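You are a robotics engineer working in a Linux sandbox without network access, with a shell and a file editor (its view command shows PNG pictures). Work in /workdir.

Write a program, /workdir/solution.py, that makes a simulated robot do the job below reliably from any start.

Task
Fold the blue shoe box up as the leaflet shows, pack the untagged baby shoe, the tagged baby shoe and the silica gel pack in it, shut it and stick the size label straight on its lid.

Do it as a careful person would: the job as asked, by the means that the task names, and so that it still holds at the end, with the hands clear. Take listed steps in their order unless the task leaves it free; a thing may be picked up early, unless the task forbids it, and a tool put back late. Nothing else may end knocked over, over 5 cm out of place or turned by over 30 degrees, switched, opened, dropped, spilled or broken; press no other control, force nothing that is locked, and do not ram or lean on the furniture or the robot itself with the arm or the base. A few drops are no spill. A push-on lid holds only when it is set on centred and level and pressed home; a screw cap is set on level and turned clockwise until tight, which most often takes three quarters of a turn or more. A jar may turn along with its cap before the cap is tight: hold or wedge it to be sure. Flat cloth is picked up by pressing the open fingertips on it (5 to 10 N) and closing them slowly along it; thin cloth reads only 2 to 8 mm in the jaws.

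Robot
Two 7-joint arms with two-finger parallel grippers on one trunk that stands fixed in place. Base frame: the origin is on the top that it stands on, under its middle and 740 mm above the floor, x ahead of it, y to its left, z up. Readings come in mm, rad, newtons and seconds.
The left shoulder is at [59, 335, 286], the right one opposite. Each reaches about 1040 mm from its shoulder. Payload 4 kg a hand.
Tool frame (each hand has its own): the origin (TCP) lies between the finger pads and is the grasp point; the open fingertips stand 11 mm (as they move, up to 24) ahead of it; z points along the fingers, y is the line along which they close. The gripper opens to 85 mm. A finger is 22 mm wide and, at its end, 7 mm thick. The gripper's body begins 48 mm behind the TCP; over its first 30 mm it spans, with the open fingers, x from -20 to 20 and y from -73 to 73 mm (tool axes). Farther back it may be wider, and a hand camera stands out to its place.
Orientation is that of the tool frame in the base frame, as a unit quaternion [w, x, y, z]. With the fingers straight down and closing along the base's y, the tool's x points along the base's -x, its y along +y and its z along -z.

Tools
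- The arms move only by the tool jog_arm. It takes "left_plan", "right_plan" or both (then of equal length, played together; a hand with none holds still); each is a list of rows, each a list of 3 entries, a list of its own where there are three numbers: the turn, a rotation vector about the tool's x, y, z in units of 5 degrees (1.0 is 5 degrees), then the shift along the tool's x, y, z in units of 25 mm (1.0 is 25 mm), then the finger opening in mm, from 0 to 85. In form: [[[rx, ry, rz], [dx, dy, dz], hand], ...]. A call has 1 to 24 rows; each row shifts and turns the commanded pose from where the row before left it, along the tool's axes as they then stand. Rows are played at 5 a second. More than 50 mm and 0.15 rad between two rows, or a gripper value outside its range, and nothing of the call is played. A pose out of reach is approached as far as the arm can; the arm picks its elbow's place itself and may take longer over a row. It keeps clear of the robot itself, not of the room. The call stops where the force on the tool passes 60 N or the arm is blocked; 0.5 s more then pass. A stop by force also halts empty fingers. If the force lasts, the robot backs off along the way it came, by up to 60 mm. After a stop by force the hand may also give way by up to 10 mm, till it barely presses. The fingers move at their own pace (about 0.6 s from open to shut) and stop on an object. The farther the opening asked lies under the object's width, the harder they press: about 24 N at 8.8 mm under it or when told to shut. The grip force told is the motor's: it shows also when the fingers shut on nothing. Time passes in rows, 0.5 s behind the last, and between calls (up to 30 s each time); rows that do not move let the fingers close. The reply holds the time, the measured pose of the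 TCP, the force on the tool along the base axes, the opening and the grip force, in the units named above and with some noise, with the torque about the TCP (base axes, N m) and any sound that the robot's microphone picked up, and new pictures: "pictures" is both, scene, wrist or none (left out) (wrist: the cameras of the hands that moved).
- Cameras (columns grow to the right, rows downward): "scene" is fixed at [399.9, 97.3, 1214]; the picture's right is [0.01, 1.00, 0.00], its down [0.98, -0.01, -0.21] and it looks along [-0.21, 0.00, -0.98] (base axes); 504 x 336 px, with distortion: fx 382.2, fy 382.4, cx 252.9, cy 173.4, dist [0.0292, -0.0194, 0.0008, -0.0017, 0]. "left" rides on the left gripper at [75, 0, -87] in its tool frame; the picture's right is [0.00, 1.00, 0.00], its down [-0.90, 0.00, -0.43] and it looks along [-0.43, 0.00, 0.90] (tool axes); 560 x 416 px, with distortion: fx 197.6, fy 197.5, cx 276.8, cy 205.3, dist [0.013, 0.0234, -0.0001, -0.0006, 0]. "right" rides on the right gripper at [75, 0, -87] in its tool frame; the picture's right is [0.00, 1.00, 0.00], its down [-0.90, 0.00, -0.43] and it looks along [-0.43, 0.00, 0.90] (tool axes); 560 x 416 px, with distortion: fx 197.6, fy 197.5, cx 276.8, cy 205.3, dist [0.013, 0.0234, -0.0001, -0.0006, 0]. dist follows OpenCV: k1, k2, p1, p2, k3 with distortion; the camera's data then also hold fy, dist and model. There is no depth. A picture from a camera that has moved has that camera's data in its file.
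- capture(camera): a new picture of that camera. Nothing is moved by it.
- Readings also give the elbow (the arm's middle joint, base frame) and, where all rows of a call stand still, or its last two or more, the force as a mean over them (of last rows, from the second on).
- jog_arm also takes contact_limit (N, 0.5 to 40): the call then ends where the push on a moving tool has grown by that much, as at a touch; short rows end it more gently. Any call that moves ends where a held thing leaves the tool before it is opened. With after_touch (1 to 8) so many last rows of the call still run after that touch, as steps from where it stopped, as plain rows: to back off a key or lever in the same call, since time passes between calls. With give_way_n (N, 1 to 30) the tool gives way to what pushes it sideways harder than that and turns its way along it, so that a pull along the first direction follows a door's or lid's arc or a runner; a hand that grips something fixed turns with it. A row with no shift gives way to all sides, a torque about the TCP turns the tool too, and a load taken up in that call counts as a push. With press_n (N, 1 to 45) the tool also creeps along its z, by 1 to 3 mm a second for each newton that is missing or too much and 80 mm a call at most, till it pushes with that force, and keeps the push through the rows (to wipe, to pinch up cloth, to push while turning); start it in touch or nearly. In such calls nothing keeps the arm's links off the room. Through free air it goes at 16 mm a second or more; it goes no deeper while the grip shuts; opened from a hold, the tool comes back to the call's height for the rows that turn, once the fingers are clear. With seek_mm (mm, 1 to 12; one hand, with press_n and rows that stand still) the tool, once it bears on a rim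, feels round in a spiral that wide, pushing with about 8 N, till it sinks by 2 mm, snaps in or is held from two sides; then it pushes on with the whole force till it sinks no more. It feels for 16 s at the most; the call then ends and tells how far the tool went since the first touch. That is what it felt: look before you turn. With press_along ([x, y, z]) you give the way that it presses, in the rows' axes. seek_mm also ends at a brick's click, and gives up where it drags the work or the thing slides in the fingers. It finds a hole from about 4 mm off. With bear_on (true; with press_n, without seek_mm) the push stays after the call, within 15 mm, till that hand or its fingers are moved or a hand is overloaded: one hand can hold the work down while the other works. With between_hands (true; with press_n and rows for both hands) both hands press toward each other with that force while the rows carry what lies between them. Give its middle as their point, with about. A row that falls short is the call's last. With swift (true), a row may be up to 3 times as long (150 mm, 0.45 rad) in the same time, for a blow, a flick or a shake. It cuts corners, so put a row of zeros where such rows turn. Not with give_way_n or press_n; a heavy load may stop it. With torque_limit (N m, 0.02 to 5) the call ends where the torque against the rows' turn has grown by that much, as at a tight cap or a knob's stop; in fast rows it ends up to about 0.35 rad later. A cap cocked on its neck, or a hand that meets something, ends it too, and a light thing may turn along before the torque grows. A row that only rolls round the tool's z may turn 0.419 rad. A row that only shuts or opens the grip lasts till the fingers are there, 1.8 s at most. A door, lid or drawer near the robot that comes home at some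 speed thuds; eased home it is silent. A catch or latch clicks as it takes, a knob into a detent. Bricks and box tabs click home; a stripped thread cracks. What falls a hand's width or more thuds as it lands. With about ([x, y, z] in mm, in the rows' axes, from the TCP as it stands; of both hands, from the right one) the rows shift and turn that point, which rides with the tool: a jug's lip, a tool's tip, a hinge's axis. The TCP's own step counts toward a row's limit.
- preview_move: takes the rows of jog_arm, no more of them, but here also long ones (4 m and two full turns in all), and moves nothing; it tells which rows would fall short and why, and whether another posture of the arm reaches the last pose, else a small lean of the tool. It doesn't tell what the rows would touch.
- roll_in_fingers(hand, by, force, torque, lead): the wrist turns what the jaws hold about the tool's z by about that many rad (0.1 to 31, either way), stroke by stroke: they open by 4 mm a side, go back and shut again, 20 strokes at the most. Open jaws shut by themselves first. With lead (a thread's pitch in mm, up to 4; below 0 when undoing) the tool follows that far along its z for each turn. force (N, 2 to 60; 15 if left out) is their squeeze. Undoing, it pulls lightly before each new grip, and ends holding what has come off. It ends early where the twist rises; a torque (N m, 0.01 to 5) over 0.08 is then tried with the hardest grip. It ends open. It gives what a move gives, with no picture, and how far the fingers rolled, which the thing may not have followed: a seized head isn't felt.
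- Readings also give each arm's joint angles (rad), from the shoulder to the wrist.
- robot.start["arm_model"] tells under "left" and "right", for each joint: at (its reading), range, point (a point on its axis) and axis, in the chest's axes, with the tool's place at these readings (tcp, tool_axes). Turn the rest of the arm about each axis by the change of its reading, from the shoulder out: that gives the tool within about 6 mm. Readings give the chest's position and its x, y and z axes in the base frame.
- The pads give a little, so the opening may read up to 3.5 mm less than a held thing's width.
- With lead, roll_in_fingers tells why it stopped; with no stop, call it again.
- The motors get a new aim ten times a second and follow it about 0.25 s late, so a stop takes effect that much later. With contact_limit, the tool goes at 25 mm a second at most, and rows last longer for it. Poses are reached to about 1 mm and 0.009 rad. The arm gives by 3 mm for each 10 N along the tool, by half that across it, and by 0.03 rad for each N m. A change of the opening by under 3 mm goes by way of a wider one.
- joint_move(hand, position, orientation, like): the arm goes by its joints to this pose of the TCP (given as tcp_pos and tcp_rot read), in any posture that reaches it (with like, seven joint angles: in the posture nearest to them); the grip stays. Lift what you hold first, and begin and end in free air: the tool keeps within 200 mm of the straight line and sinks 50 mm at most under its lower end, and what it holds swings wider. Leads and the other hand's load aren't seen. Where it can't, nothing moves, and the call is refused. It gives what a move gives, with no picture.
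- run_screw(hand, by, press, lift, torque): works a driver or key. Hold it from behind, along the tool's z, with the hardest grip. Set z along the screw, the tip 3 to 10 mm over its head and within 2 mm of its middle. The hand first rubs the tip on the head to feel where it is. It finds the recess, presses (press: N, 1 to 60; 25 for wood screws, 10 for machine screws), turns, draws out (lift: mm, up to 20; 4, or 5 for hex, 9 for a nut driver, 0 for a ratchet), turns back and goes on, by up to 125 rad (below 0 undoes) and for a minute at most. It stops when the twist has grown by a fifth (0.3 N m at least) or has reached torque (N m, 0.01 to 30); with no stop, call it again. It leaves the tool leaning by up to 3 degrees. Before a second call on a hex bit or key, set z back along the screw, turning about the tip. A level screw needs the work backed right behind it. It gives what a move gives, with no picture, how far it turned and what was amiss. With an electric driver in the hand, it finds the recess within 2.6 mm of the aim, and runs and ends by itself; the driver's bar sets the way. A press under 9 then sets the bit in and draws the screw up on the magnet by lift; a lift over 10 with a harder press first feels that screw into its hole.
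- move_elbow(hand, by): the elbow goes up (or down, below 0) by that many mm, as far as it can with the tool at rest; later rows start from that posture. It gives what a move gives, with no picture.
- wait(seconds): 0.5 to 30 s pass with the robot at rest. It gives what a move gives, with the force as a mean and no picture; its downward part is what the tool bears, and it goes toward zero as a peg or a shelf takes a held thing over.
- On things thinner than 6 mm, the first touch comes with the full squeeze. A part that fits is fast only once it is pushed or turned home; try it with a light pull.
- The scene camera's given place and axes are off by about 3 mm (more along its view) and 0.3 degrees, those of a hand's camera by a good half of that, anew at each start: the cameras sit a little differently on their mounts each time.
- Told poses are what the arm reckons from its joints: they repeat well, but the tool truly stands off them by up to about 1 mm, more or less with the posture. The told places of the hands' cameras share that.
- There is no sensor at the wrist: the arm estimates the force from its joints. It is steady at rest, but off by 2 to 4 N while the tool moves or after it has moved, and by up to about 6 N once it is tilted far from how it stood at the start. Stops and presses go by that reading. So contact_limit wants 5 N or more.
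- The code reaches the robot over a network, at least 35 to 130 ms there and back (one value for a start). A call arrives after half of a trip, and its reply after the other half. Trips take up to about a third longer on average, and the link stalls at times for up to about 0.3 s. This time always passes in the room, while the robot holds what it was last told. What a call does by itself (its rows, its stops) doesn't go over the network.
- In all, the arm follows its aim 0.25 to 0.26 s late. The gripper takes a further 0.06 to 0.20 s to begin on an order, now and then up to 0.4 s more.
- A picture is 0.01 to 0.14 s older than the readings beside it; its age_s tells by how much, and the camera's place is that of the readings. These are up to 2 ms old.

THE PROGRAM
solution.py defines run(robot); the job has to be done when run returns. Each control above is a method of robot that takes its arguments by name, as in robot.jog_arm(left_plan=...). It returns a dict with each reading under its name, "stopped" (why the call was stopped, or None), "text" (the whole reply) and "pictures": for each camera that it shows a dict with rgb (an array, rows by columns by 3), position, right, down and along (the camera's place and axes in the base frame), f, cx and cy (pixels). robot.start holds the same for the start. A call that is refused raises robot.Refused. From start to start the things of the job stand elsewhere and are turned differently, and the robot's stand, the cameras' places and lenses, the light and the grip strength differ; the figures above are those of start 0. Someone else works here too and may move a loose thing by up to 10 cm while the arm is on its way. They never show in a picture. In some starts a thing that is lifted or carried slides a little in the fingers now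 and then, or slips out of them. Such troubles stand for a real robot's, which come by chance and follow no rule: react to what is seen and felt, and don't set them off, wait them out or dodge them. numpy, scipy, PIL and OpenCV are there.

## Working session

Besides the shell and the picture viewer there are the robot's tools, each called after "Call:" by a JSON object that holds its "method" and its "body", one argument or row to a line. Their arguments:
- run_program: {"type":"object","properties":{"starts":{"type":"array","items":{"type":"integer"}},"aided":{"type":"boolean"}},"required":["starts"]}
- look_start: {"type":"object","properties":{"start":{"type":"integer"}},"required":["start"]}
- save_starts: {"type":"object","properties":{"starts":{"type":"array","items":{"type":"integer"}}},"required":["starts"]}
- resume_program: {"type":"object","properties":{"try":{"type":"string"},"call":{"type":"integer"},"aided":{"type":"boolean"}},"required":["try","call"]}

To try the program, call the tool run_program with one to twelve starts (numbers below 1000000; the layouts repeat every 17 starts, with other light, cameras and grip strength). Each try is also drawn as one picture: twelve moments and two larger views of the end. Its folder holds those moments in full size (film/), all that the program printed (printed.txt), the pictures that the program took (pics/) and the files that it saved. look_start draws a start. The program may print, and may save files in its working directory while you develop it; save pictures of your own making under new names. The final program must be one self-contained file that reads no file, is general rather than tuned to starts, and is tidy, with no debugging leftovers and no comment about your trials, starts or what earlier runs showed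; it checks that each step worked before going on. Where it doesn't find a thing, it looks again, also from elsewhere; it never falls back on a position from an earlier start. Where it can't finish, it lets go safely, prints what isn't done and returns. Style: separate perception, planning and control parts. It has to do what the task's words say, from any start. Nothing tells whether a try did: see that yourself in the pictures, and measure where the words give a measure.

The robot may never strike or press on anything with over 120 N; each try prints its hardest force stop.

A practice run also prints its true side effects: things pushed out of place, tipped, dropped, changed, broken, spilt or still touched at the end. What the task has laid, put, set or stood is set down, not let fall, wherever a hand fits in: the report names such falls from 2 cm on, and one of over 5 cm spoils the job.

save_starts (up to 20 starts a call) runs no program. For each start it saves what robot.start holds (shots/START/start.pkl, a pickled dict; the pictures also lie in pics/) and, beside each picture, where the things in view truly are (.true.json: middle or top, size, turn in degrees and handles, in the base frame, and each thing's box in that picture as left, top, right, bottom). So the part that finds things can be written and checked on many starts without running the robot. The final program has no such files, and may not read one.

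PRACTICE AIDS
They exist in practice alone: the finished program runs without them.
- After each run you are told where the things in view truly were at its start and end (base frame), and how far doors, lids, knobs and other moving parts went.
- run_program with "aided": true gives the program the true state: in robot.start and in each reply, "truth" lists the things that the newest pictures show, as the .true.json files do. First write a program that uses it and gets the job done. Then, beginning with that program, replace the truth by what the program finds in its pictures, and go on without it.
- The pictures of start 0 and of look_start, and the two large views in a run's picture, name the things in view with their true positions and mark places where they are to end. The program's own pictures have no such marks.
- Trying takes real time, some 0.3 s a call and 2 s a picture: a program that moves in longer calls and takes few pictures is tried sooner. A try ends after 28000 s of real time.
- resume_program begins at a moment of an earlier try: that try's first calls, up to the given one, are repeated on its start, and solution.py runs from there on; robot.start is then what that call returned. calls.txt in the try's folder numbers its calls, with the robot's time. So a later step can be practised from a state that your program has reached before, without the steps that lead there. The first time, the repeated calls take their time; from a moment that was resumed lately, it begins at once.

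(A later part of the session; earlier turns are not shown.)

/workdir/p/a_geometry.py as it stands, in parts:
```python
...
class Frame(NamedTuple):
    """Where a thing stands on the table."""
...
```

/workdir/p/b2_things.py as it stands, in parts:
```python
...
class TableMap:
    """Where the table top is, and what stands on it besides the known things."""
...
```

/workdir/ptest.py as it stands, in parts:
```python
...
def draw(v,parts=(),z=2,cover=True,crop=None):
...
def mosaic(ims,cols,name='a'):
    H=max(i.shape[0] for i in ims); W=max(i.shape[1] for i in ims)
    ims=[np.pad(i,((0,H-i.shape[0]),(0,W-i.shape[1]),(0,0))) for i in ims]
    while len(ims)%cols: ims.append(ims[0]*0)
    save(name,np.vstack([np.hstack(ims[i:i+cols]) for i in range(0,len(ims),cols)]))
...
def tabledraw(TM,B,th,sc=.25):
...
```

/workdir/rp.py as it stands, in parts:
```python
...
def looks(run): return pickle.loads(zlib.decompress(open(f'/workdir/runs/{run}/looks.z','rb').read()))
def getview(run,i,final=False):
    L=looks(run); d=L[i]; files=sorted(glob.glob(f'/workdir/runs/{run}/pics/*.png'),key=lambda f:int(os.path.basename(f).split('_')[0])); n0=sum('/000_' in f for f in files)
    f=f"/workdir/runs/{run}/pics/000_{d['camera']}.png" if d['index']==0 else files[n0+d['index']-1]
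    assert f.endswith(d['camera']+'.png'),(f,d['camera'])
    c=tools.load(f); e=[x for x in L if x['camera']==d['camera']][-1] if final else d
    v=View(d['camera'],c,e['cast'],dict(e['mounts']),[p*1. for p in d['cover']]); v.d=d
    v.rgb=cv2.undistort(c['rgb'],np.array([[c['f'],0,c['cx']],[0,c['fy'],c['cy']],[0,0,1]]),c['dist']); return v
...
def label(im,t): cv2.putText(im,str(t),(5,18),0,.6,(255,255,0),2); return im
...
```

View /workdir/runs/059_start14/film.png

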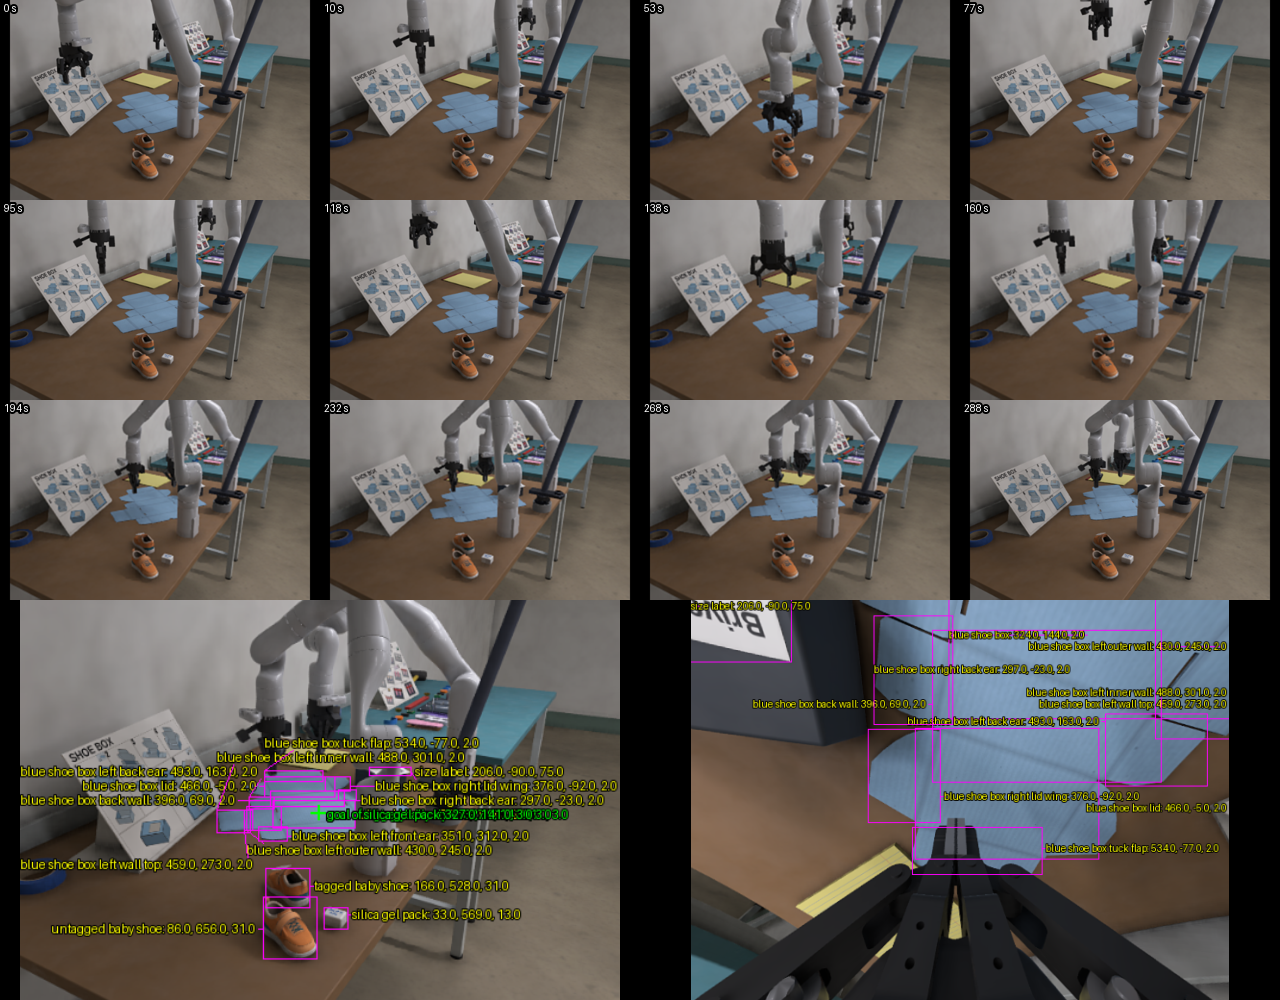

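```bash
cd /workdir && cat p/c1_room.py p/c3_places.py; cat ptest.py
```

```text
# ======================================================================================
# Planning: free space and routes
# ======================================================================================

class Solids:
    """Things to keep clear of."""

    def __init__(self, blocks=(), rods=(), clutter=None):
        self.blocks = list(blocks)          # (middle, axes, half sizes)
        self.rods = list(rods)              # (one end, other end, radius)
        self.clutter = clutter              # a TableMap, or None

    def __add__(self, more):
        return Solids(self.blocks + more.blocks, self.rods + more.rods, self.clutter or more.clutter)

    def distance(self, points):
        nearest = np.full(len(points), 1e3) if self.clutter is None else self.clutter.to_clutter(points)
        for middle, axes, half in self.blocks:
            beyond = np.abs((points - middle) @ axes) - half
            nearest = np.minimum(nearest, norm(np.maximum(beyond, 0)) + np.minimum(beyond.max(1), 0))
        for one, two, radius in self.rods:
            share = np.clip((points - one) @ (two - one) / max(1., (two - one) @ (two - one)), 0, 1)
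            nearest = np.minimum(nearest, norm(points - one - share[:, None] * (two - one)) - radius)
        return nearest

    def clearance(self, middles, radii=0.):
        return (self.distance(middles) - radii).min()


STAND = Solids([(vec(-19, 0, 99), np.eye(3), vec(81, 25, 9))], STAND_RODS)
TABLE_TOP = Solids([(vec(0, 0, -500), np.eye(3), vec(3000, 3000, 500))])


def thing_solids(name, frame):
    return Solids([(frame.place(middle), spin(frame.yaw), vec(*size) / 2) for middle, size in thing_blocks(name)])


def box_solids(frame, folds):
    blocks = []
    for name, (R, shift) in panel_poses(folds).items():
        low, high = np.min(PANELS[name][3], 0), np.max(PANELS[name][3], 0)
        blocks.append((frame.place(R @ vec(*(low + high) / 2, CARD / 2) + shift), spin(frame.yaw) @ R,
                       vec(*(high - low), CARD) / 2))
    return Solids(blocks)


def arm_solids(hand, way):
    return Solids(rods=[(middle, middle, radius) for middle, radius in zip(*arm_cloud(hand, [way]))])


def box_cloud(states):
    """Points on the box's outlines, for each of these sets of crease angles."""
    points = [outline + (np.roll(outline, -1, 0) - outline) * share for folds in states
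              for outline in panel_outlines(folds).values() for share in np.arange(8) / 8]
    return thinned(np.vstack(points))[0]


def thinned(points, radii=None):
    """Keep one point in each small cell."""
    radii = np.zeros(len(points)) if radii is None else radii
    _, keep = np.unique(np.round(np.column_stack([points / 12, radii / 6])), axis=0, return_index=True)
    return points[keep], radii[keep]


def tilt_and_yaw(R):
    """An orientation as a turn about a level axis after a turn about the vertical."""
    axis = np.cross([0, 0, 1], -R[:, 2])
    tilt = axis / max(norm(axis), 1e-9) * math.atan2(norm(axis), -R[2, 2])
    camera = Rotation.from_rotvec(-tilt).apply(R[:, 0])
    return tilt, math.degrees(math.atan2(camera[1], camera[0]))


def swing_round(hand, start, goal, bulge, long_way):
    """Rows that take the wrist round the shoulder from one waypoint to another, turning the hand."""
    (tilt0, yaw0), (tilt1, yaw1) = tilt_and_yaw(start.R), tilt_and_yaw(goal.R)
    turn = wrap(yaw1 - yaw0)
    turn -= math.copysign(360, turn) * long_way
    wrists = [way.p - WRIST_TO_TCP * way.R[:, 2] - SHOULDER[hand] for way in (start, goal)]
    radius = [norm(wrist[:2]) for wrist in wrists]
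    heading = [math.degrees(math.atan2(wrist[1], wrist[0])) for wrist in wrists]

    def at(share):
        R = Rotation.from_rotvec(tilt0 + (tilt1 - tilt0) * share).as_matrix() @ down(yaw0 + turn * share)
        out = np.interp(share, [0, 1], radius) + bulge * sin(180 * share)
        p = SHOULDER[hand] + spin(np.interp(share, [0, 1], heading))[:, 0] * out + WRIST_TO_TCP * R[:, 2]
        return Way(vec(p[0], p[1], start.p[2] + (goal.p[2] - start.p[2]) * share), R, goal.width)

    probe = [at(share) for share in np.linspace(0, 1, 17)]
    effort = np.cumsum([0] + [max(norm(b.p - a.p) / 42, Rotation.from_matrix(a.R.T @ b.R).magnitude() / 0.135, 1e-6)
                              for a, b in zip(probe, probe[1:])])
    shares = np.interp(np.linspace(0, effort[-1], math.ceil(effort[-1]) + 1), effort, np.linspace(0, 1, 17))
    return in_rows(start, [at(share).paced(49) for share in shares[1:]])


def route(hand, start, roll, goal, solids, load=None):
    """Cost and rows of the shortest of some ways from start to goal that is in reach and clear of the solids.

    `load` holds the middles (tool frame) and radii of spheres round a carried thing, which is kept low.
    """
    def clearance(ways):
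        middles, radii = arm_cloud(hand, ways)
        if load is not None:
            middles = np.vstack([middles] + [load[0] @ way.R.T + way.p for way in ways])
            radii = np.concatenate([radii] + [load[1]] * len(ways))
        return solids.clearance(middles, radii)

    def reach(ways):
        p, R = stacked(ways)
        rolls = np.unwrap(np.append(roll, arm_posture(hand, p, R)[2]), period=360)
        return reach_margin(hand, p, R).min(), np.abs(rolls[1:]).max()

    room = min(30, clearance([start]) - 3, clearance([goal]) - 3)
    slack = min(0, reach([start, goal])[0])
    best = (math.inf, None)
    for height, bulge in itertools.product((0, 160, 230, 300, 360), (0, 110, 220)):
        if 0 < height <= min(start.p[2], goal.p[2]):
            continue
        one, two = (way.shifted((0, 0, max(0, height - way.p[2]))) for way in (start, goal))
        for long_way in (False, True):
            path = in_rows(start, [one] * int(height > start.p[2])) + swing_round(hand, one, two, bulge, long_way)
            path += in_rows(two, [goal] * int(height > goal.p[2]))
            margin, most_roll = reach(path)
            cost = len(path) + 2 * max(0, slack - margin) + 2 * max(0, most_roll - 170)
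            cost += 0 if load is None else max(0, height - 160) / 4
            if cost < best[0]:
                cost += 3 * max(0, room - clearance(path))
                best = min(best, (cost, path), key=lambda entry: entry[0])
            if most_roll < 170:
                break
    return best


def gap_between(paths):
    """How near the two arms come while the hands follow their paths together."""
    gaps = []
    for row in range(max(map(len, paths.values()))):
        (one, one_radii), (two, two_radii) = (arm_cloud(hand, [path[min(row, len(path) - 1)]]) for hand, path in paths.items())
        gaps.append((norm(one[:, None] - two) - one_radii[:, None] - two_radii).min())
    return min(gaps)

# ======================================================================================
# Planning: where the box stands for each stretch of the job
# ======================================================================================

def hand_on(frame, side):
    return 'left' if side * sin(frame.yaw) > 0 else 'right'


def short(wanted, margin):
    return max(0., wanted - margin)


def arm_margin(hand, p, R):
    """How well an arm reaches all these poses, the last joint's range included."""
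    return min(reach_margin(hand, p, R).min(), 2 * (172 - np.abs(arm_posture(hand, p, R)[2]).max()))


def awkwardness(hand, ways, solids, clear=12):
    """A cost for waypoints near the limits of the arm or near solids."""
    return short(25, arm_margin(hand, *stacked(ways))) + 3 * short(clear, solids.clearance(*hand_cloud(ways)))


class Stretch:
    """What some scripts need of the box's place: reach, room, and the table under the points they press on."""

    def __init__(self, side, scripts, states, feet):
        self.side, self.feet = side, vec(*((u * side, v, 0) for u, v in feet))
        ways = {1: [], -1: []}
        for worker, script in scripts:
            for own, run in zip((1, -1), script.ways()):
                ways[own * worker] += [on_side(worker, way) for way in (in_rows(run[0], run) if run else [])]
        self.poses = {own: stacked(run) for own, run in ways.items()}
        self.hands = thinned(*hand_cloud(ways[1] + ways[-1]))
        self.box = box_cloud(states)

    def margins(self, frame, room):
        """Weight, wanted margin and actual margin of each need, the cheapest to reckon first."""
        yield 2, 30, room.clutter.inside(frame.place(self.feet)).min()
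        for own, (p, R) in self.poses.items():
            yield 1, 25, arm_margin(hand_on(frame, own), frame.place(p), spin(frame.yaw) @ R)
        box = frame.place(self.box)
        yield 3, 20, min(room.clearance(box), STAND.clearance(box[box[:, 2] > 10]))
        yield 3, 15, (room + STAND).clearance(frame.place(self.hands[0]), self.hands[1])


def first_stretch(side):
    return Stretch(side, [(side, front_wall_script()), (-side, back_wall_script()), (side, ears_script(True)),
                          (side, side_wall_script())],
                   [{'front': 86, 'back': angle} for angle in (0, 8, 16, 25, 40, 60, 85)],
                   [(-22, 10), (WALL_MIDDLE, -5), (-180, 90), (250, 35)])


def second_stretch(side):
    holding = Script({'hold': [wall_grip(z, 30, 0) for z in (55, 130)]})
    return Stretch(side, [(side, ears_script(False)), (side, side_wall_script()), (-side, holding)],
                   [{**WALLS_UP, **side_folded(-side)}], [(WALL_MIDDLE, -5), (-WALL_MIDDLE, -5), (250, 35)])


def last_stretch(side):
    inside = Script({'in': [tips_at((u, 0, 40), down(OUT), 22) for u in (-70, 70)]})
    return Stretch(side, [(side, lid_script()), (-side, flap_script()), (side, wing_script()), (-side, wing_script()),
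                          (side, inside), (-side, inside)], [OPEN_BOX], [(108, -40), (-108, -40)])


def slide_path(start, goal, cloud, room):
    """The frames along the roomiest of a few ways to slide the box, and how much room it lacks."""
    def frames(corners):
        path = []
        for one, two in zip(corners, corners[1:]):
            steps = math.ceil(one.distance(two) / 20)
            path += [one.toward(two, (i + 1) / steps) for i in range(steps)]
        return path

    wanted = min(15, room.clearance(start.place(cloud)) - 2)
    best = (math.inf, None)
    for corners in ((start, goal), (start, goal._replace(yaw=start.yaw), goal), (start, start._replace(x=goal.x), goal),
                    (start, start._replace(y=goal.y), goal), (start, start._replace(yaw=goal.yaw), goal)):
        path = frames(corners)
        lack = short(wanted, min((room.clearance(frame.place(cloud)) for frame in path), default=wanted))
        best = min(best, (lack, path), key=lambda entry: entry[0])
        if lack == 0:
            break
    return best


def choose_place(stretches, box, folds, room):
    """One of the stretches, and the frames through which the box is slid to a place that suits it."""
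    cloud = box_cloud([folds])
    places = [box] + [Frame(x, y, wrap(10 * round(box.yaw / 10) + turn)) for x in range(250, 640, 15)
                      for y in range(-400, 401, 25) for turn in range(-60, 61, 10)]
    best = (math.inf, None, None, None)
    for place in sorted(places, key=box.distance):
        effort = box.distance(place) / 25 + 10 * (place is not box)
        for stretch in stretches:
            cost, least = effort, math.inf
            for weight, wanted, margin in stretch.margins(place, room) if cost < best[0] else ():
                cost, least = cost + weight * short(wanted, margin), min(least, margin)
                if cost >= best[0] or least < -25:
                    break
            if cost < best[0] and least >= -25:
                lack, path = slide_path(box, place, cloud, room)
                best = min(best, (cost + 3 * lack, stretch, path, least), key=lambda entry: entry[0])
    if best[1] is None:
        raise Trouble('there is no place where both arms can work on the box')
    return best[1:3]


def pushers(path, room):
    """For each hand, the waypoints (box's frame) with which the flat blank is best pressed and slid along a path."""
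    choices = {}
    for side in (1, -1):
        hand, ranked = hand_on(path[0], side), []
        for (u, v), camera, tilt in itertools.product(((140, 10), (90, 20), (30, 20), (70, 105), (60, 200)),
                                                      (FRONT, OUT, BACK), (0, 15, -15, 28, -28)):
            R = lean(FRONT, tilt) @ down(camera)
            press = {name: [on_side(side, way) for way in run] for name, run in pressing((u, v), R, 3 - tip_corner(R)).items()}
            low = [frame.way(press['press'][-1]) for frame in path]
            ways = low + [frame.way(press['start'][0]) for frame in (path[0], path[-1])]
            cost = (140 - u) / 20 + abs(tilt) / 3 + abs(camera - FRONT) / 60 + awkwardness(hand, ways, room + STAND, 15) \
                + short(25, room.clutter.inside(stacked(low)[0]).min())
            ranked.append((cost, press))
        choices[hand] = sorted(ranked, key=lambda choice: choice[0])[:15]

    def cost(pair):
        gap = gap_between({hand: [path[0].way(press['press'][-1])] for hand, (_, press) in zip(choices, pair)})
        return pair[0][0] + pair[1][0] + 3 * short(25, gap)

    return dict(zip(choices, (press for _, press in min(itertools.product(*choices.values()), key=cost))))
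import sys,time,json,glob,os; sys.path.insert(0,'/workdir')
import tools; from tools import save
import numpy as np
np.set_printoptions(precision=2,suppress=True,linewidth=200)
src=''.join(open('/workdir/p/'+f).read() for f in sorted(os.listdir('/workdir/p')) if f[0] in 'abc')
exec(src)
from mock import things
def handway(c,w):
    # tool pose from camera data
    Rc=np.array([c['right'],c['down'],c['along']]).T; Tc=np.array([[0,1,0],[-.9026,0,-.4305],[-.4305,0,.9026]]).T
    R=Rc@Tc.T; return Way(c['position']-R@vec(75,0,-87),R,w)
BASES=[capsule(vec(60,s*330,0),vec(60,s*330,330),50) for s in (1,-1)]+[capsule(vec(0,0,0),vec(0,0,100),45),capsule(vec(0,0,100),vec(-125,0,600),25),brick((-100,62),(-25,25),(90,108))]
def views(files,widths,mounts=None,casts=None):
    mounts={} if mounts is None else mounts; casts={} if casts is None else casts; out=[]
    for f,w in zip(files,widths):
        c=tools.load(f); n=f[:-4].split('_')[-1]
        v=View(n,c,casts.get(n,0),mounts,BASES+(hand_shape(handway(c,w)) if n!='scene' else [])); v.file=f
        v.rgb=cv2.undistort(c['rgb'],np.array([[c['f'],0,c['cx']],[0,c['fy'],c['cy']],[0,0,1]]),c['dist']); out.append(v)
    E=Eyes(None); E.balance(out[:7]); [setattr(v,'colour',v.classes(E.casts.get(v.camera,0))) for v in out]
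    return out
def survey(s):
    f=sorted(glob.glob(f'/workdir/runs/055_start{s}/pics/*.png')); return views(f,[85]*7+[50]*4),json.load(open(f'/workdir/runs/055_start{s}/truth.json'))
TF=lambda t:Frame(*t['centre'][:2],t['yaw'])
def draw(v,parts=(),z=2,cover=True,crop=None):
    im=v.rgb.copy()
    if cover: im[~v.open]=im[~v.open]*.5+(0,90,0)
    im=cv2.resize(im,None,fx=z,fy=z,interpolation=cv2.INTER_CUBIC)
    for col,pieces in parts:
        a,b,sh,n,e,f=v.outline(pieces,col,3); C=np.vstack(pieces); m=v.project(C[a]*(1-sh)+C[b]*sh)
        for p,q,k in zip(m,e,f):
            cv2.circle(im,tuple(np.int32((p+.5)*z*8-4)),6,(0,255,0) if k and norm(p-q)<1.6 else (255,0,0),-1,shift=3)
    if crop is not None:
        c=v.project(vec(*crop[:3])); im=cv2.getRectSubPix(im,(crop[3],crop[3]),tuple(map(float,np.clip((c+.5)*z,0,5000))))
    return im
def mosaic(ims,cols,name='a'):
    H=max(i.shape[0] for i in ims); W=max(i.shape[1] for i in ims)
    ims=[np.pad(i,((0,H-i.shape[0]),(0,W-i.shape[1]),(0,0))) for i in ims]
    while len(ims)%cols: ims.append(ims[0]*0)
    save(name,np.vstack([np.hstack(ims[i:i+cols]) for i in range(0,len(ims),cols)]))
import pickle
_survey=survey
def survey(s):
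    V,T=_survey(s)
    if os.path.exists('/workdir/mounts.pkl'): V[0].mounts.update(pickle.load(open('/workdir/mounts.pkl','rb'))[s])
    return V,T
def rect(v,F,xr,yr,z,s,step=20):
    X,Y=np.meshgrid(np.arange(*xr,1/s),np.arange(yr[1],yr[0],-1/s)); uv=v.project(F.place(np.dstack([X,Y,X*0+z]))).astype('f4')
    return tools.grid(cv2.remap(v.rgb,uv[...,0],uv[...,1],cv2.INTER_CUBIC),xr,yr,s,step)
TN={UNTAGGED:'untagged baby shoe',TAGGED:'tagged baby shoe',GEL:'silica gel pack',LABEL:'size label'}
def known_pieces(B,things):
    P=box_model({}).placed(B)[0][1]
    for n,F in things.items():
        P=P+[brick(*zip(-h-12,h+12))@R.T+m for m,R,h in thing_solids(n,F).blocks]
    return P
def tabledraw(TM,B,th,sc=.25):
    cells=np.stack(np.broadcast_arrays(GRID_X[:,None],GRID_Y),-1); im=np.zeros(cells.shape[:2]+(3,),np.uint8); im[TM.inside(cells)>0]=(120,90,60)
    for k,g in enumerate(TM.gaps): im[g==0]=(130+30*k,130+30*k,255-40*k)
    im=cv2.resize(im,None,fx=CELL*sc,fy=CELL*sc,interpolation=cv2.INTER_NEAREST)
    P=lambda p:np.int32(np.c_[(p[:,1]-GRID_Y[0])*sc,(p[:,0]-GRID_X[0])*sc])
    for Bi,fo,c in B:
        for p in box_model(fo).placed(Bi)[0][1]: cv2.polylines(im,[cv2.convexHull(P(p))],True,c)
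    for n,F in th.items():
        for m,R,h in thing_solids(n,F).blocks: cv2.polylines(im,[cv2.convexHull(P(brick(*zip(-h,h))@R.T+m))],True,(255,160,0))
    for p in [(60,330),(60,-330),(0,0)]: cv2.circle(im,tuple(P(vec(p))[0]),int(48*sc),(0,255,0),1)
    return im
def layout(s):
    T=things(s); B=TF(T['blue shoe box']); th={n:TF(T[t]) for n,t in TN.items()}
    TM=TableMap.__new__(TableMap); TM.edges,TM.gaps=pickle.load(open('/workdir/tables.pkl','rb'))[s]
    if s not in (1,14): TM.edges=vec((1,0,-{0:396,11:409}.get(s,450)),(-1,0,-300),(0,1,-850),(0,-1,-850))
    return B,th,TM
def roomof(th,TM): return sum((thing_solids(n,F) for n,F in th.items()),Solids(clutter=TM))
```

```bash
cd /workdir && cat p/a_geometry.py
```

```text
"""Fold the shoe box, pack two baby shoes and a silica gel pack in it, shut it and label it.

Parts: geometry and models, perception, planning, control, and the job itself.
Lengths are in mm, angles in degrees, forces in N.

The box's frame has its origin in the middle of the floor panel; u runs along the box, v toward the
lid. A side of the box is +1 or -1, the sign of u.
"""
import copy
import itertools
import math
import re
from typing import NamedTuple

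import cv2
import numpy as np
from scipy import ndimage
from scipy.spatial import ConvexHull
from scipy.spatial.transform import Rotation

# ======================================================================================
# Geometry and models
# ======================================================================================

HANDS = ('left', 'right')
SHOULDER = {'left': np.array([59., 335., 286.]), 'right': np.array([59., -335., 286.])}
UPPER_ARM, FOREARM, WRIST_TO_TCP = 420.8, 314.4, 309.5
STAND_RODS = [(np.array(one, float), np.array(two, float), radius) for one, two, radius in (
    ((60, 330, 0), (60, 330, 300), 48), ((60, -330, 0), (60, -330, 300), 48),
    ((0, 0, 0), (0, 0, 40), 50), ((0, 0, 100), (-125, 0, 600), 25))]
FRONT, BACK = -90, 90                      # azimuths in the box's frame


class Trouble(Exception):
    """A step did not work."""


class Slipped(Trouble):
    """A carried thing has left the fingers."""


def vec(*values):
    return np.array(values, float)


def sin(angle):
    return math.sin(math.radians(angle))


def cos(angle):
    return math.cos(math.radians(angle))


def wrap(angle):
    return (angle + 180) % 360 - 180


def norm(vectors):
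    return np.linalg.norm(vectors, axis=-1)


def other(hand):
    return 'left' if hand == 'right' else 'right'


def outward(side):
    """The azimuth that points away from the box on this side."""
    return 90 - 90 * side


def spin(angle):
    return np.array([[cos(angle), -sin(angle), 0], [sin(angle), cos(angle), 0], [0, 0, 1]])


def lean(azimuth, angle):
    """The turn that tips the top of an upright thing toward the azimuth."""
    tip_over = np.array([[cos(angle), 0, sin(angle)], [0, 1, 0], [-sin(angle), 0, cos(angle)]])
    return spin(azimuth) @ tip_over @ spin(-azimuth)


def down(camera):
    """The tool's orientation with the fingers straight down and its camera toward this azimuth."""
    return spin(camera + 180) @ np.diag([-1., 1., -1.])


def fingertip(width):
    """How far the fingertips stand ahead of the TCP at this opening."""
    return 11.2 + 0.963 * (math.sqrt(56.7 ** 2 - (width / 2 - 5.5) ** 2) - 43)


class Way(NamedTuple):
    """A waypoint: pose of the TCP and opening, reached in at least `rows` rows of at most `step` mm."""
    p: np.ndarray
    R: np.ndarray
    width: float
    step: float = 45
    rows: int = 1

    def opened(self, width, rows=3):
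        return Way(self.p, self.R, width, self.step, rows)

    def drawn_back(self, distance, step=45):
        return Way(self.p - self.R[:, 2] * distance, self.R, self.width, step)

    def shifted(self, shift, step=45):
        return Way(self.p + np.asarray(shift, float), self.R, self.width, step)

    def paced(self, step):
        return self._replace(step=step)


def stacked(ways):
    return np.array([way.p for way in ways]), np.array([way.R for way in ways])


def tcp_at(point, R, width, **pace):
    return Way(vec(*point), R, width, **pace)


def tips_at(point, R, width, finger=0, **pace):
    """Put the point between the fingertips, or on the pad of one finger (+1, -1: the tool's y)."""
    return Way(vec(*point) - R @ vec(0, finger * width / 2, fingertip(width)), R, width, **pace)


class Frame(NamedTuple):
    """Where a thing stands on the table."""
    x: float
    y: float
    yaw: float

    @property
    def origin(self):
        return vec(self.x, self.y, 0)

    def place(self, points):
        return np.asarray(points, float) @ spin(self.yaw).T + self.origin

    def local(self, points):
        return (np.asarray(points, float) - self.origin) @ spin(self.yaw)

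    def way(self, way):
        return way._replace(p=self.place(way.p), R=spin(self.yaw) @ way.R)

    def frame(self, inner):
        return Frame(*self.place(inner.origin)[:2], wrap(self.yaw + inner.yaw))

    def inverse(self):
        return Frame(*self.local(np.zeros(3))[:2], -self.yaw)

    def toward(self, goal, share):
        return Frame(self.x + (goal.x - self.x) * share, self.y + (goal.y - self.y) * share,
                     self.yaw + wrap(goal.yaw - self.yaw) * share)

    def distance(self, goal):
        """About how far the ends of the box move between the two."""
        return math.hypot(goal.x - self.x, goal.y - self.y) + 2.5 * abs(wrap(goal.yaw - self.yaw))


BASE = Frame(0, 0, 0)


def _box_panels():
    """name: (parent, a point on its crease, direction away from the crease, outline when flat)."""
    def band(near, far, half):
        return [(half, near), (half, far), (-half, far), (-half, near)]

    panels = {
        'floor': (None, None, None, band(-66.5, 66.5, 108)),
        'front': ('floor', (0, -66.5), FRONT, band(-66.5, -141.5, 105)),
        'back': ('floor', (0, 66.5), BACK, band(66.5, 142, 105)),
        'lid': ('back', (0, 142), BACK, band(142, 271, 97)),
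        'flap': ('lid', (0, 271), BACK, band(271, 340.3, 93)),
    }
    ear = [(105, 69), (168, 69), (168, 123), (143, 137.5), (105, 139.5)]
    for side in (1, -1):
        for name, parent, crease, outline in (
                ('front ear', 'front', 105, [(u, -v) for u, v in ear]),
                ('back ear', 'back', 105, ear),
                ('wing', 'lid', 97, [(97, 143), (130, 156), (146, 173), (164, 199), (164, 242), (97, 266)]),
                ('outer', 'floor', 108, [(108, -68), (183, -68), (183, 68), (108, 68)]),
                ('top', ('outer', side), 183, [(183, -65), (190, -65), (190, 65), (183, 65)]),
                ('inner', ('top', side), 190, [(190, -63.5), (264, -61), (264, 61), (190, 63.5)])):
            panels[name, side] = (parent, (crease * side, 0), outward(side), [(u * side, v) for u, v in outline])
    return panels


PANELS = _box_panels()
CARD = 3.


def panel_poses(folds):
    """Turn and shift of each panel from its flat place, for these crease angles."""
    poses = {'floor': (np.eye(3), np.zeros(3))}
    for name, (parent, crease, azimuth, _) in PANELS.items():
        if parent is not None:
            turn, crease = lean(azimuth, -folds.get(name, 0)), vec(*crease, CARD / 2)
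            R, shift = poses[parent]
            poses[name] = (R @ turn, R @ (crease - turn @ crease) + shift)
    return poses


def panel_outlines(folds, level=CARD / 2):
    """The outline of each panel in the box's frame, at this level within the card."""
    return {name: np.array([(u, v, level) for u, v in PANELS[name][3]]) @ R.T + shift
            for name, (R, shift) in panel_poses(folds).items()}


def side_folded(side):
    return {(name, side): 90 for name in ('front ear', 'back ear', 'outer', 'top', 'inner')}


WALLS_UP = {'front': 86, 'back': 85}
OPEN_BOX = {'front': 88, 'back': 85, **side_folded(1), **side_folded(-1)}
SHUT_BOX = {**OPEN_BOX, 'front': 89, 'back': 88, 'lid': 93, 'flap': 87, ('wing', 1): 89, ('wing', -1): 89}

UNTAGGED, TAGGED, GEL, LABEL = 'untagged shoe', 'tagged shoe', 'silica gel pack', 'size label'
SHOE_SIZE, GEL_SIZE, FEEDER_SIZE = (54, 135, 62), (40, 30, 25), (120, 118, 75)
LABEL_SIZE, LABEL_HEIGHT = (102, 92), 75
FEEDER_BEHIND = 37                          # the feeder's middle lies this far behind the label's


def thing_blocks(name):
    """Middle and size of the blocks that a thing fills, in its own frame."""
    if name == LABEL:
        return [((0, FEEDER_BEHIND, FEEDER_SIZE[2] / 2), FEEDER_SIZE), ((0, 0, LABEL_HEIGHT), (*LABEL_SIZE, 4))]
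    size = GEL_SIZE if name == GEL else SHOE_SIZE
    return [((0, 0, size[2] / 2), size)]


def hand_spheres(width):
    """Middles (tool frame) and radii of spheres that cover a hand and its wrist."""
    half, tip = width / 2, fingertip(width)
    spheres = [(0, 0, -72, 28), (0, 0, -112, 42), (0, 0, -155, 47), (0, 0, -205, 47), (0, 0, -255, 47),
               (0, 0, -WRIST_TO_TCP, 55), (82, 0, -97, 27), (-40, 0, -102, 24)]
    for s in (1, -1):
        spheres += [(0, s * (half + 3), tip - 10, 11), (0, s * (half + 5), tip - 28, 12),
                    (0, s * (half + 16), tip - 48, 17), (0, s * (44 + half / 4), -62, 20), (58, s * 22, -155, 29)]
    spheres = np.array(spheres, float)
    return spheres[:, :3], spheres[:, 3]


def hand_cloud(ways):
    """The spheres of a hand at all these waypoints."""
    middles, radii = [], []
    for way in ways:
        middle, radius = hand_spheres(way.width)
        middles.append(middle @ way.R.T + way.p)
        radii.append(radius)
    return np.vstack(middles), np.concatenate(radii)


def wrist_and_forearm(hand, p, R):
    """The wrist as seen from the shoulder, and the way the forearm points with the elbow up. Works on stacks of poses."""
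    wrist = p - WRIST_TO_TCP * R[..., 2] - SHOULDER[hand]
    distance = norm(wrist)[..., None]
    along = wrist / distance
    cone = np.arccos(np.clip((FOREARM ** 2 + distance ** 2 - UPPER_ARM ** 2) / (2 * FOREARM * distance), -1, 1))
    up = vec(0, 0, 1) - along * along[..., 2:]
    return wrist, along * np.cos(cone) - up / norm(up)[..., None] * np.sin(cone)


def arm_cloud(hand, ways):
    """The spheres of a hand and its forearm at all these waypoints."""
    (middles, radii), (wrist, forearm) = hand_cloud(ways), wrist_and_forearm(hand, *stacked(ways))
    more = np.vstack([SHOULDER[hand] + wrist - forearm * back for back in (75, 150, 225, 300)])
    return np.vstack([middles, more]), np.append(radii, np.full(len(more), 48))


def arm_posture(hand, p, R):
    """Wrist distance from the shoulder, least bend of the wrist, and roll of the last joint.

    The roll is 0 where the camera faces the way the forearm points.
    """
    wrist, forearm = wrist_and_forearm(hand, p, R)
    distance = norm(wrist)
    to_hand, to_forearm = (np.arccos(np.clip((wrist * axis).sum(-1) / distance, -1, 1)) for axis in (R[..., 2], forearm))
    roll = np.arctan2((forearm * R[..., 1]).sum(-1), (forearm * R[..., 0]).sum(-1))
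    return distance, np.degrees(to_hand - to_forearm), np.degrees(roll)


def reach_margin(hand, p, R):
    """Roughly how many mm the poses lie inside what the arm reaches."""
    distance, bend, _ = arm_posture(hand, p, R)
    return np.minimum(np.minimum(distance - 255, 712 - distance), 4 * (110 - bend))


def straight(start, goal):
    """Waypoints, one to a row, on the straight way between two."""
    turn = Rotation.from_matrix(start.R.T @ goal.R).as_rotvec()
    rows = max(goal.rows, math.ceil(norm(goal.p - start.p) / goal.step), math.ceil(norm(turn) / 0.14))
    return [Way(start.p + (goal.p - start.p) * share, start.R @ Rotation.from_rotvec(turn * share).as_matrix(),
                goal.width) for share in np.arange(1, rows + 1) / rows]


def in_rows(start, ways):
    rows = []
    for way in ways:
        rows += straight(rows[-1] if rows else start, way)
    return rows
```

```bash
cd /workdir && cat > /tmp/t.py <<'E'
from rp import *
run='059_start14'; L=looks(run)
st=pickle.loads(zlib.decompress(open(f'/workdir/runs/{run}/state1.z','rb').read()))
TM=TableMap.__new__(TableMap); TM.edges=st['table'][0]; TM.gaps=[g*1. for g in st['table'][1]]
th={k:Frame(*f) for k,f in st['things'].items()}
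B=[(Frame(*L[i]['box']),{},c) for i,c in ((33,(255,0,0)),(57,(0,255,255)))]+[(Frame(460,-175,-60),{},(255,255,0))]
im=tabledraw(TM,B,th,.45)
v=[label(draw(getview(run,i),z=1,cover=False),i) for i in (37,38,57,58,59)]
mosaic(v+[im[:,:]],2)
print(st['box'],th)
print([ (i,L[i]['camera'],np.round(L[i]['box'])) for i in range(33,len(L),2)])
E
sed -i 's/^from rp/import sys; sys.path.insert(0,"\/workdir")\nfrom rp/' /tmp/t.py; python3 /tmp/t.py; sed -n '1,/== 1 place/p' runs/059_start14/log.txt | cut -c1-200
```

```text
(np.float64(237.95711464208276), np.float64(221.85127489369393), np.float64(-118.70212076687999)) {'untagged shoe': Frame(x=np.float64(85.36944598257489), y=np.float64(656.661554645442), yaw=np.float64(70.76782831414329)), 'tagged shoe': Frame(x=np.float64(165.64440637283911), y=np.float64(527.9508796541078), yaw=np.float64(-114.79512183565737)), 'silica gel pack': Frame(x=np.float64(32.522363629899964), y=np.float64(570.3427167166575), yaw=np.float64(-176.6015384759291)), 'size label': Frame(x=np.float64(204.96205524736843), y=np.float64(-89.6161364732128), yaw=np.float64(-125.9192836487797))}
[(33, 'left', array([ 270.,  164., -110.])), (35, 'left', array([ 313.,  117., -113.])), (37, 'left', array([ 322.,  109., -116.])), (39, 'left', array([ 325.,  104., -118.])), (41, 'left', array([ 327.,  103., -118.])), (43, 'left', array([ 329.,  102., -119.])), (45, 'left', array([ 332.,  100., -120.])), (47, 'left', array([ 335.,   97., -120.])), (49, 'left', array([ 338.,   96., -121.])), (51, 'left', array([ 340.,   95., -122.])), (53, 'left', array([ 342.,   94., -122.])), (55, 'left', array([ 344.,   93., -123.])), (57, 'left', array([ 324.,  145., -137.])), (59, 'scene', array([ 324.,  145., -137.]))]
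== 0 find call 0 t0
 1 t6 view_from> 24 l [300. 330. 420.] r-1 r [ 300. -330.  420.] r-7
 5 t10 view_from> 7 l [330. 560. 330.] r-3 r [ 330. -560.  330.] r8
 9 t32 view_box> 20 r [136.  96. 241.] r8 l [288. 377. 241.] r-11
 12 t53 close_view> 20 l [ 85. 658. 166.] r-12 r [ 330. -560.  330.] r8
  SEE#11 untagged shoe True (array([ 85.4, 656.7,  70.8]), array([ 0.4,  0.8, -1.2])) ([86.0, 656.0, 31.0], 72.0, 0)
 14 t63 close_view> 6 l [166. 528. 166.] r-18 r [ 330. -560.  330.] r8
  SEE#12 tagged shoe True (array([ 165.6,  528. , -114.8]), array([ 0.2, -0.3,  1.2])) ([166.0, 528.0, 31.0], -116.0, 0)
 16 t72 close_view> 12 l [590. 686. 147.] r24 r [ 330. -560.  330.] r8
  SEE#13 silica gel pack False False ([33.0, 569.0, 13.0], -177.0, 0)
 18 t76 view_from> 18 l [300. 330. 420.] r0 r [ 300. -330.  420.] r-7
 22 t84 close_view> 8 l [385. 452. 166.] r-26 r [ 330. -560.  330.] r8
  SEE#17 silica gel pack False False ([33.0, 569.0, 13.0], -177.0, 0)
 24 t90 close_view> 23 l [596. 682. 147.] r23 r [ 330. -560.  330.] r8
  SEE#18 silica gel pack False False ([33.0, 569.0, 13.0], -177.0, 0)
 26 t94 view_from> 14 l [330. 560. 330.] r-5 r [ 330. -560.  330.] r8
 30 t105 close_view> 19 l [554. 148. 166.] r-25 r [ 330. -560.  330.] r8
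  SEE#22 silica gel pack False False ([33.0, 569.0, 13.0], -177.0, 0)
 32 t110 close_view> 19 l [385. 454. 166.] r-28 r [ 330. -560.  330.] r8
  SEE#23 silica gel pack False False ([33.0, 569.0, 13.0], -177.0, 0)
  TIGHT view_from travel left reach 86 at 26/27 [550. 300. 350.] [ 618.   89. -176.] roll 176 at 26
  TIGHT view_from travel right reach 86 at 28/29 [ 550. -300.  350.] [618.  89. 176.] roll 176 at 28
 35 t117 view_from> 29 l [550. 300. 350.] r-172 r [ 550. -300.  350.] r175
  TIGHT close_view travel right reach 92 at 0/19 [ 546. -261.  340.] [613.  87. 174.] roll 174 at 0
 40 t131 close_view> 29 r [ 59. 173. 166.] r123 l [330. 560. 330.] r-4
  SEE#27 silica gel pack False False ([33.0, 569.0, 13.0], -177.0, 0)
 43 t139 view_from> 30 l [120. 650. 330.] r-142 r [ 120. -650.  330.] r142
 47 t147 close_view> 13 l [ 32. 570. 166.] r-148 r [ 330. -560.  330.] r5
  SEE#31 silica gel pack True (array([  32.5,  570.3, -176.6]), array([ 0.4, -1.4,  0.4])) ([33.0, 569.0, 13.0], -177.0, 0)
 49 t160 close_view> 14 r [205. -90. 216.] r-15 l [330. 560. 330.] r-9
  SEE#32 size label True (array([ 205. ,  -89.6, -125.9]), array([ 0.3, -1.1,  0.1])) ([206.0, -90.0, 75.0], -126.0, 0)
  blank [-0.7 -0.5  0.3] [-2.5 -5.5 -3.5]
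== 1 place call 50 t160
```

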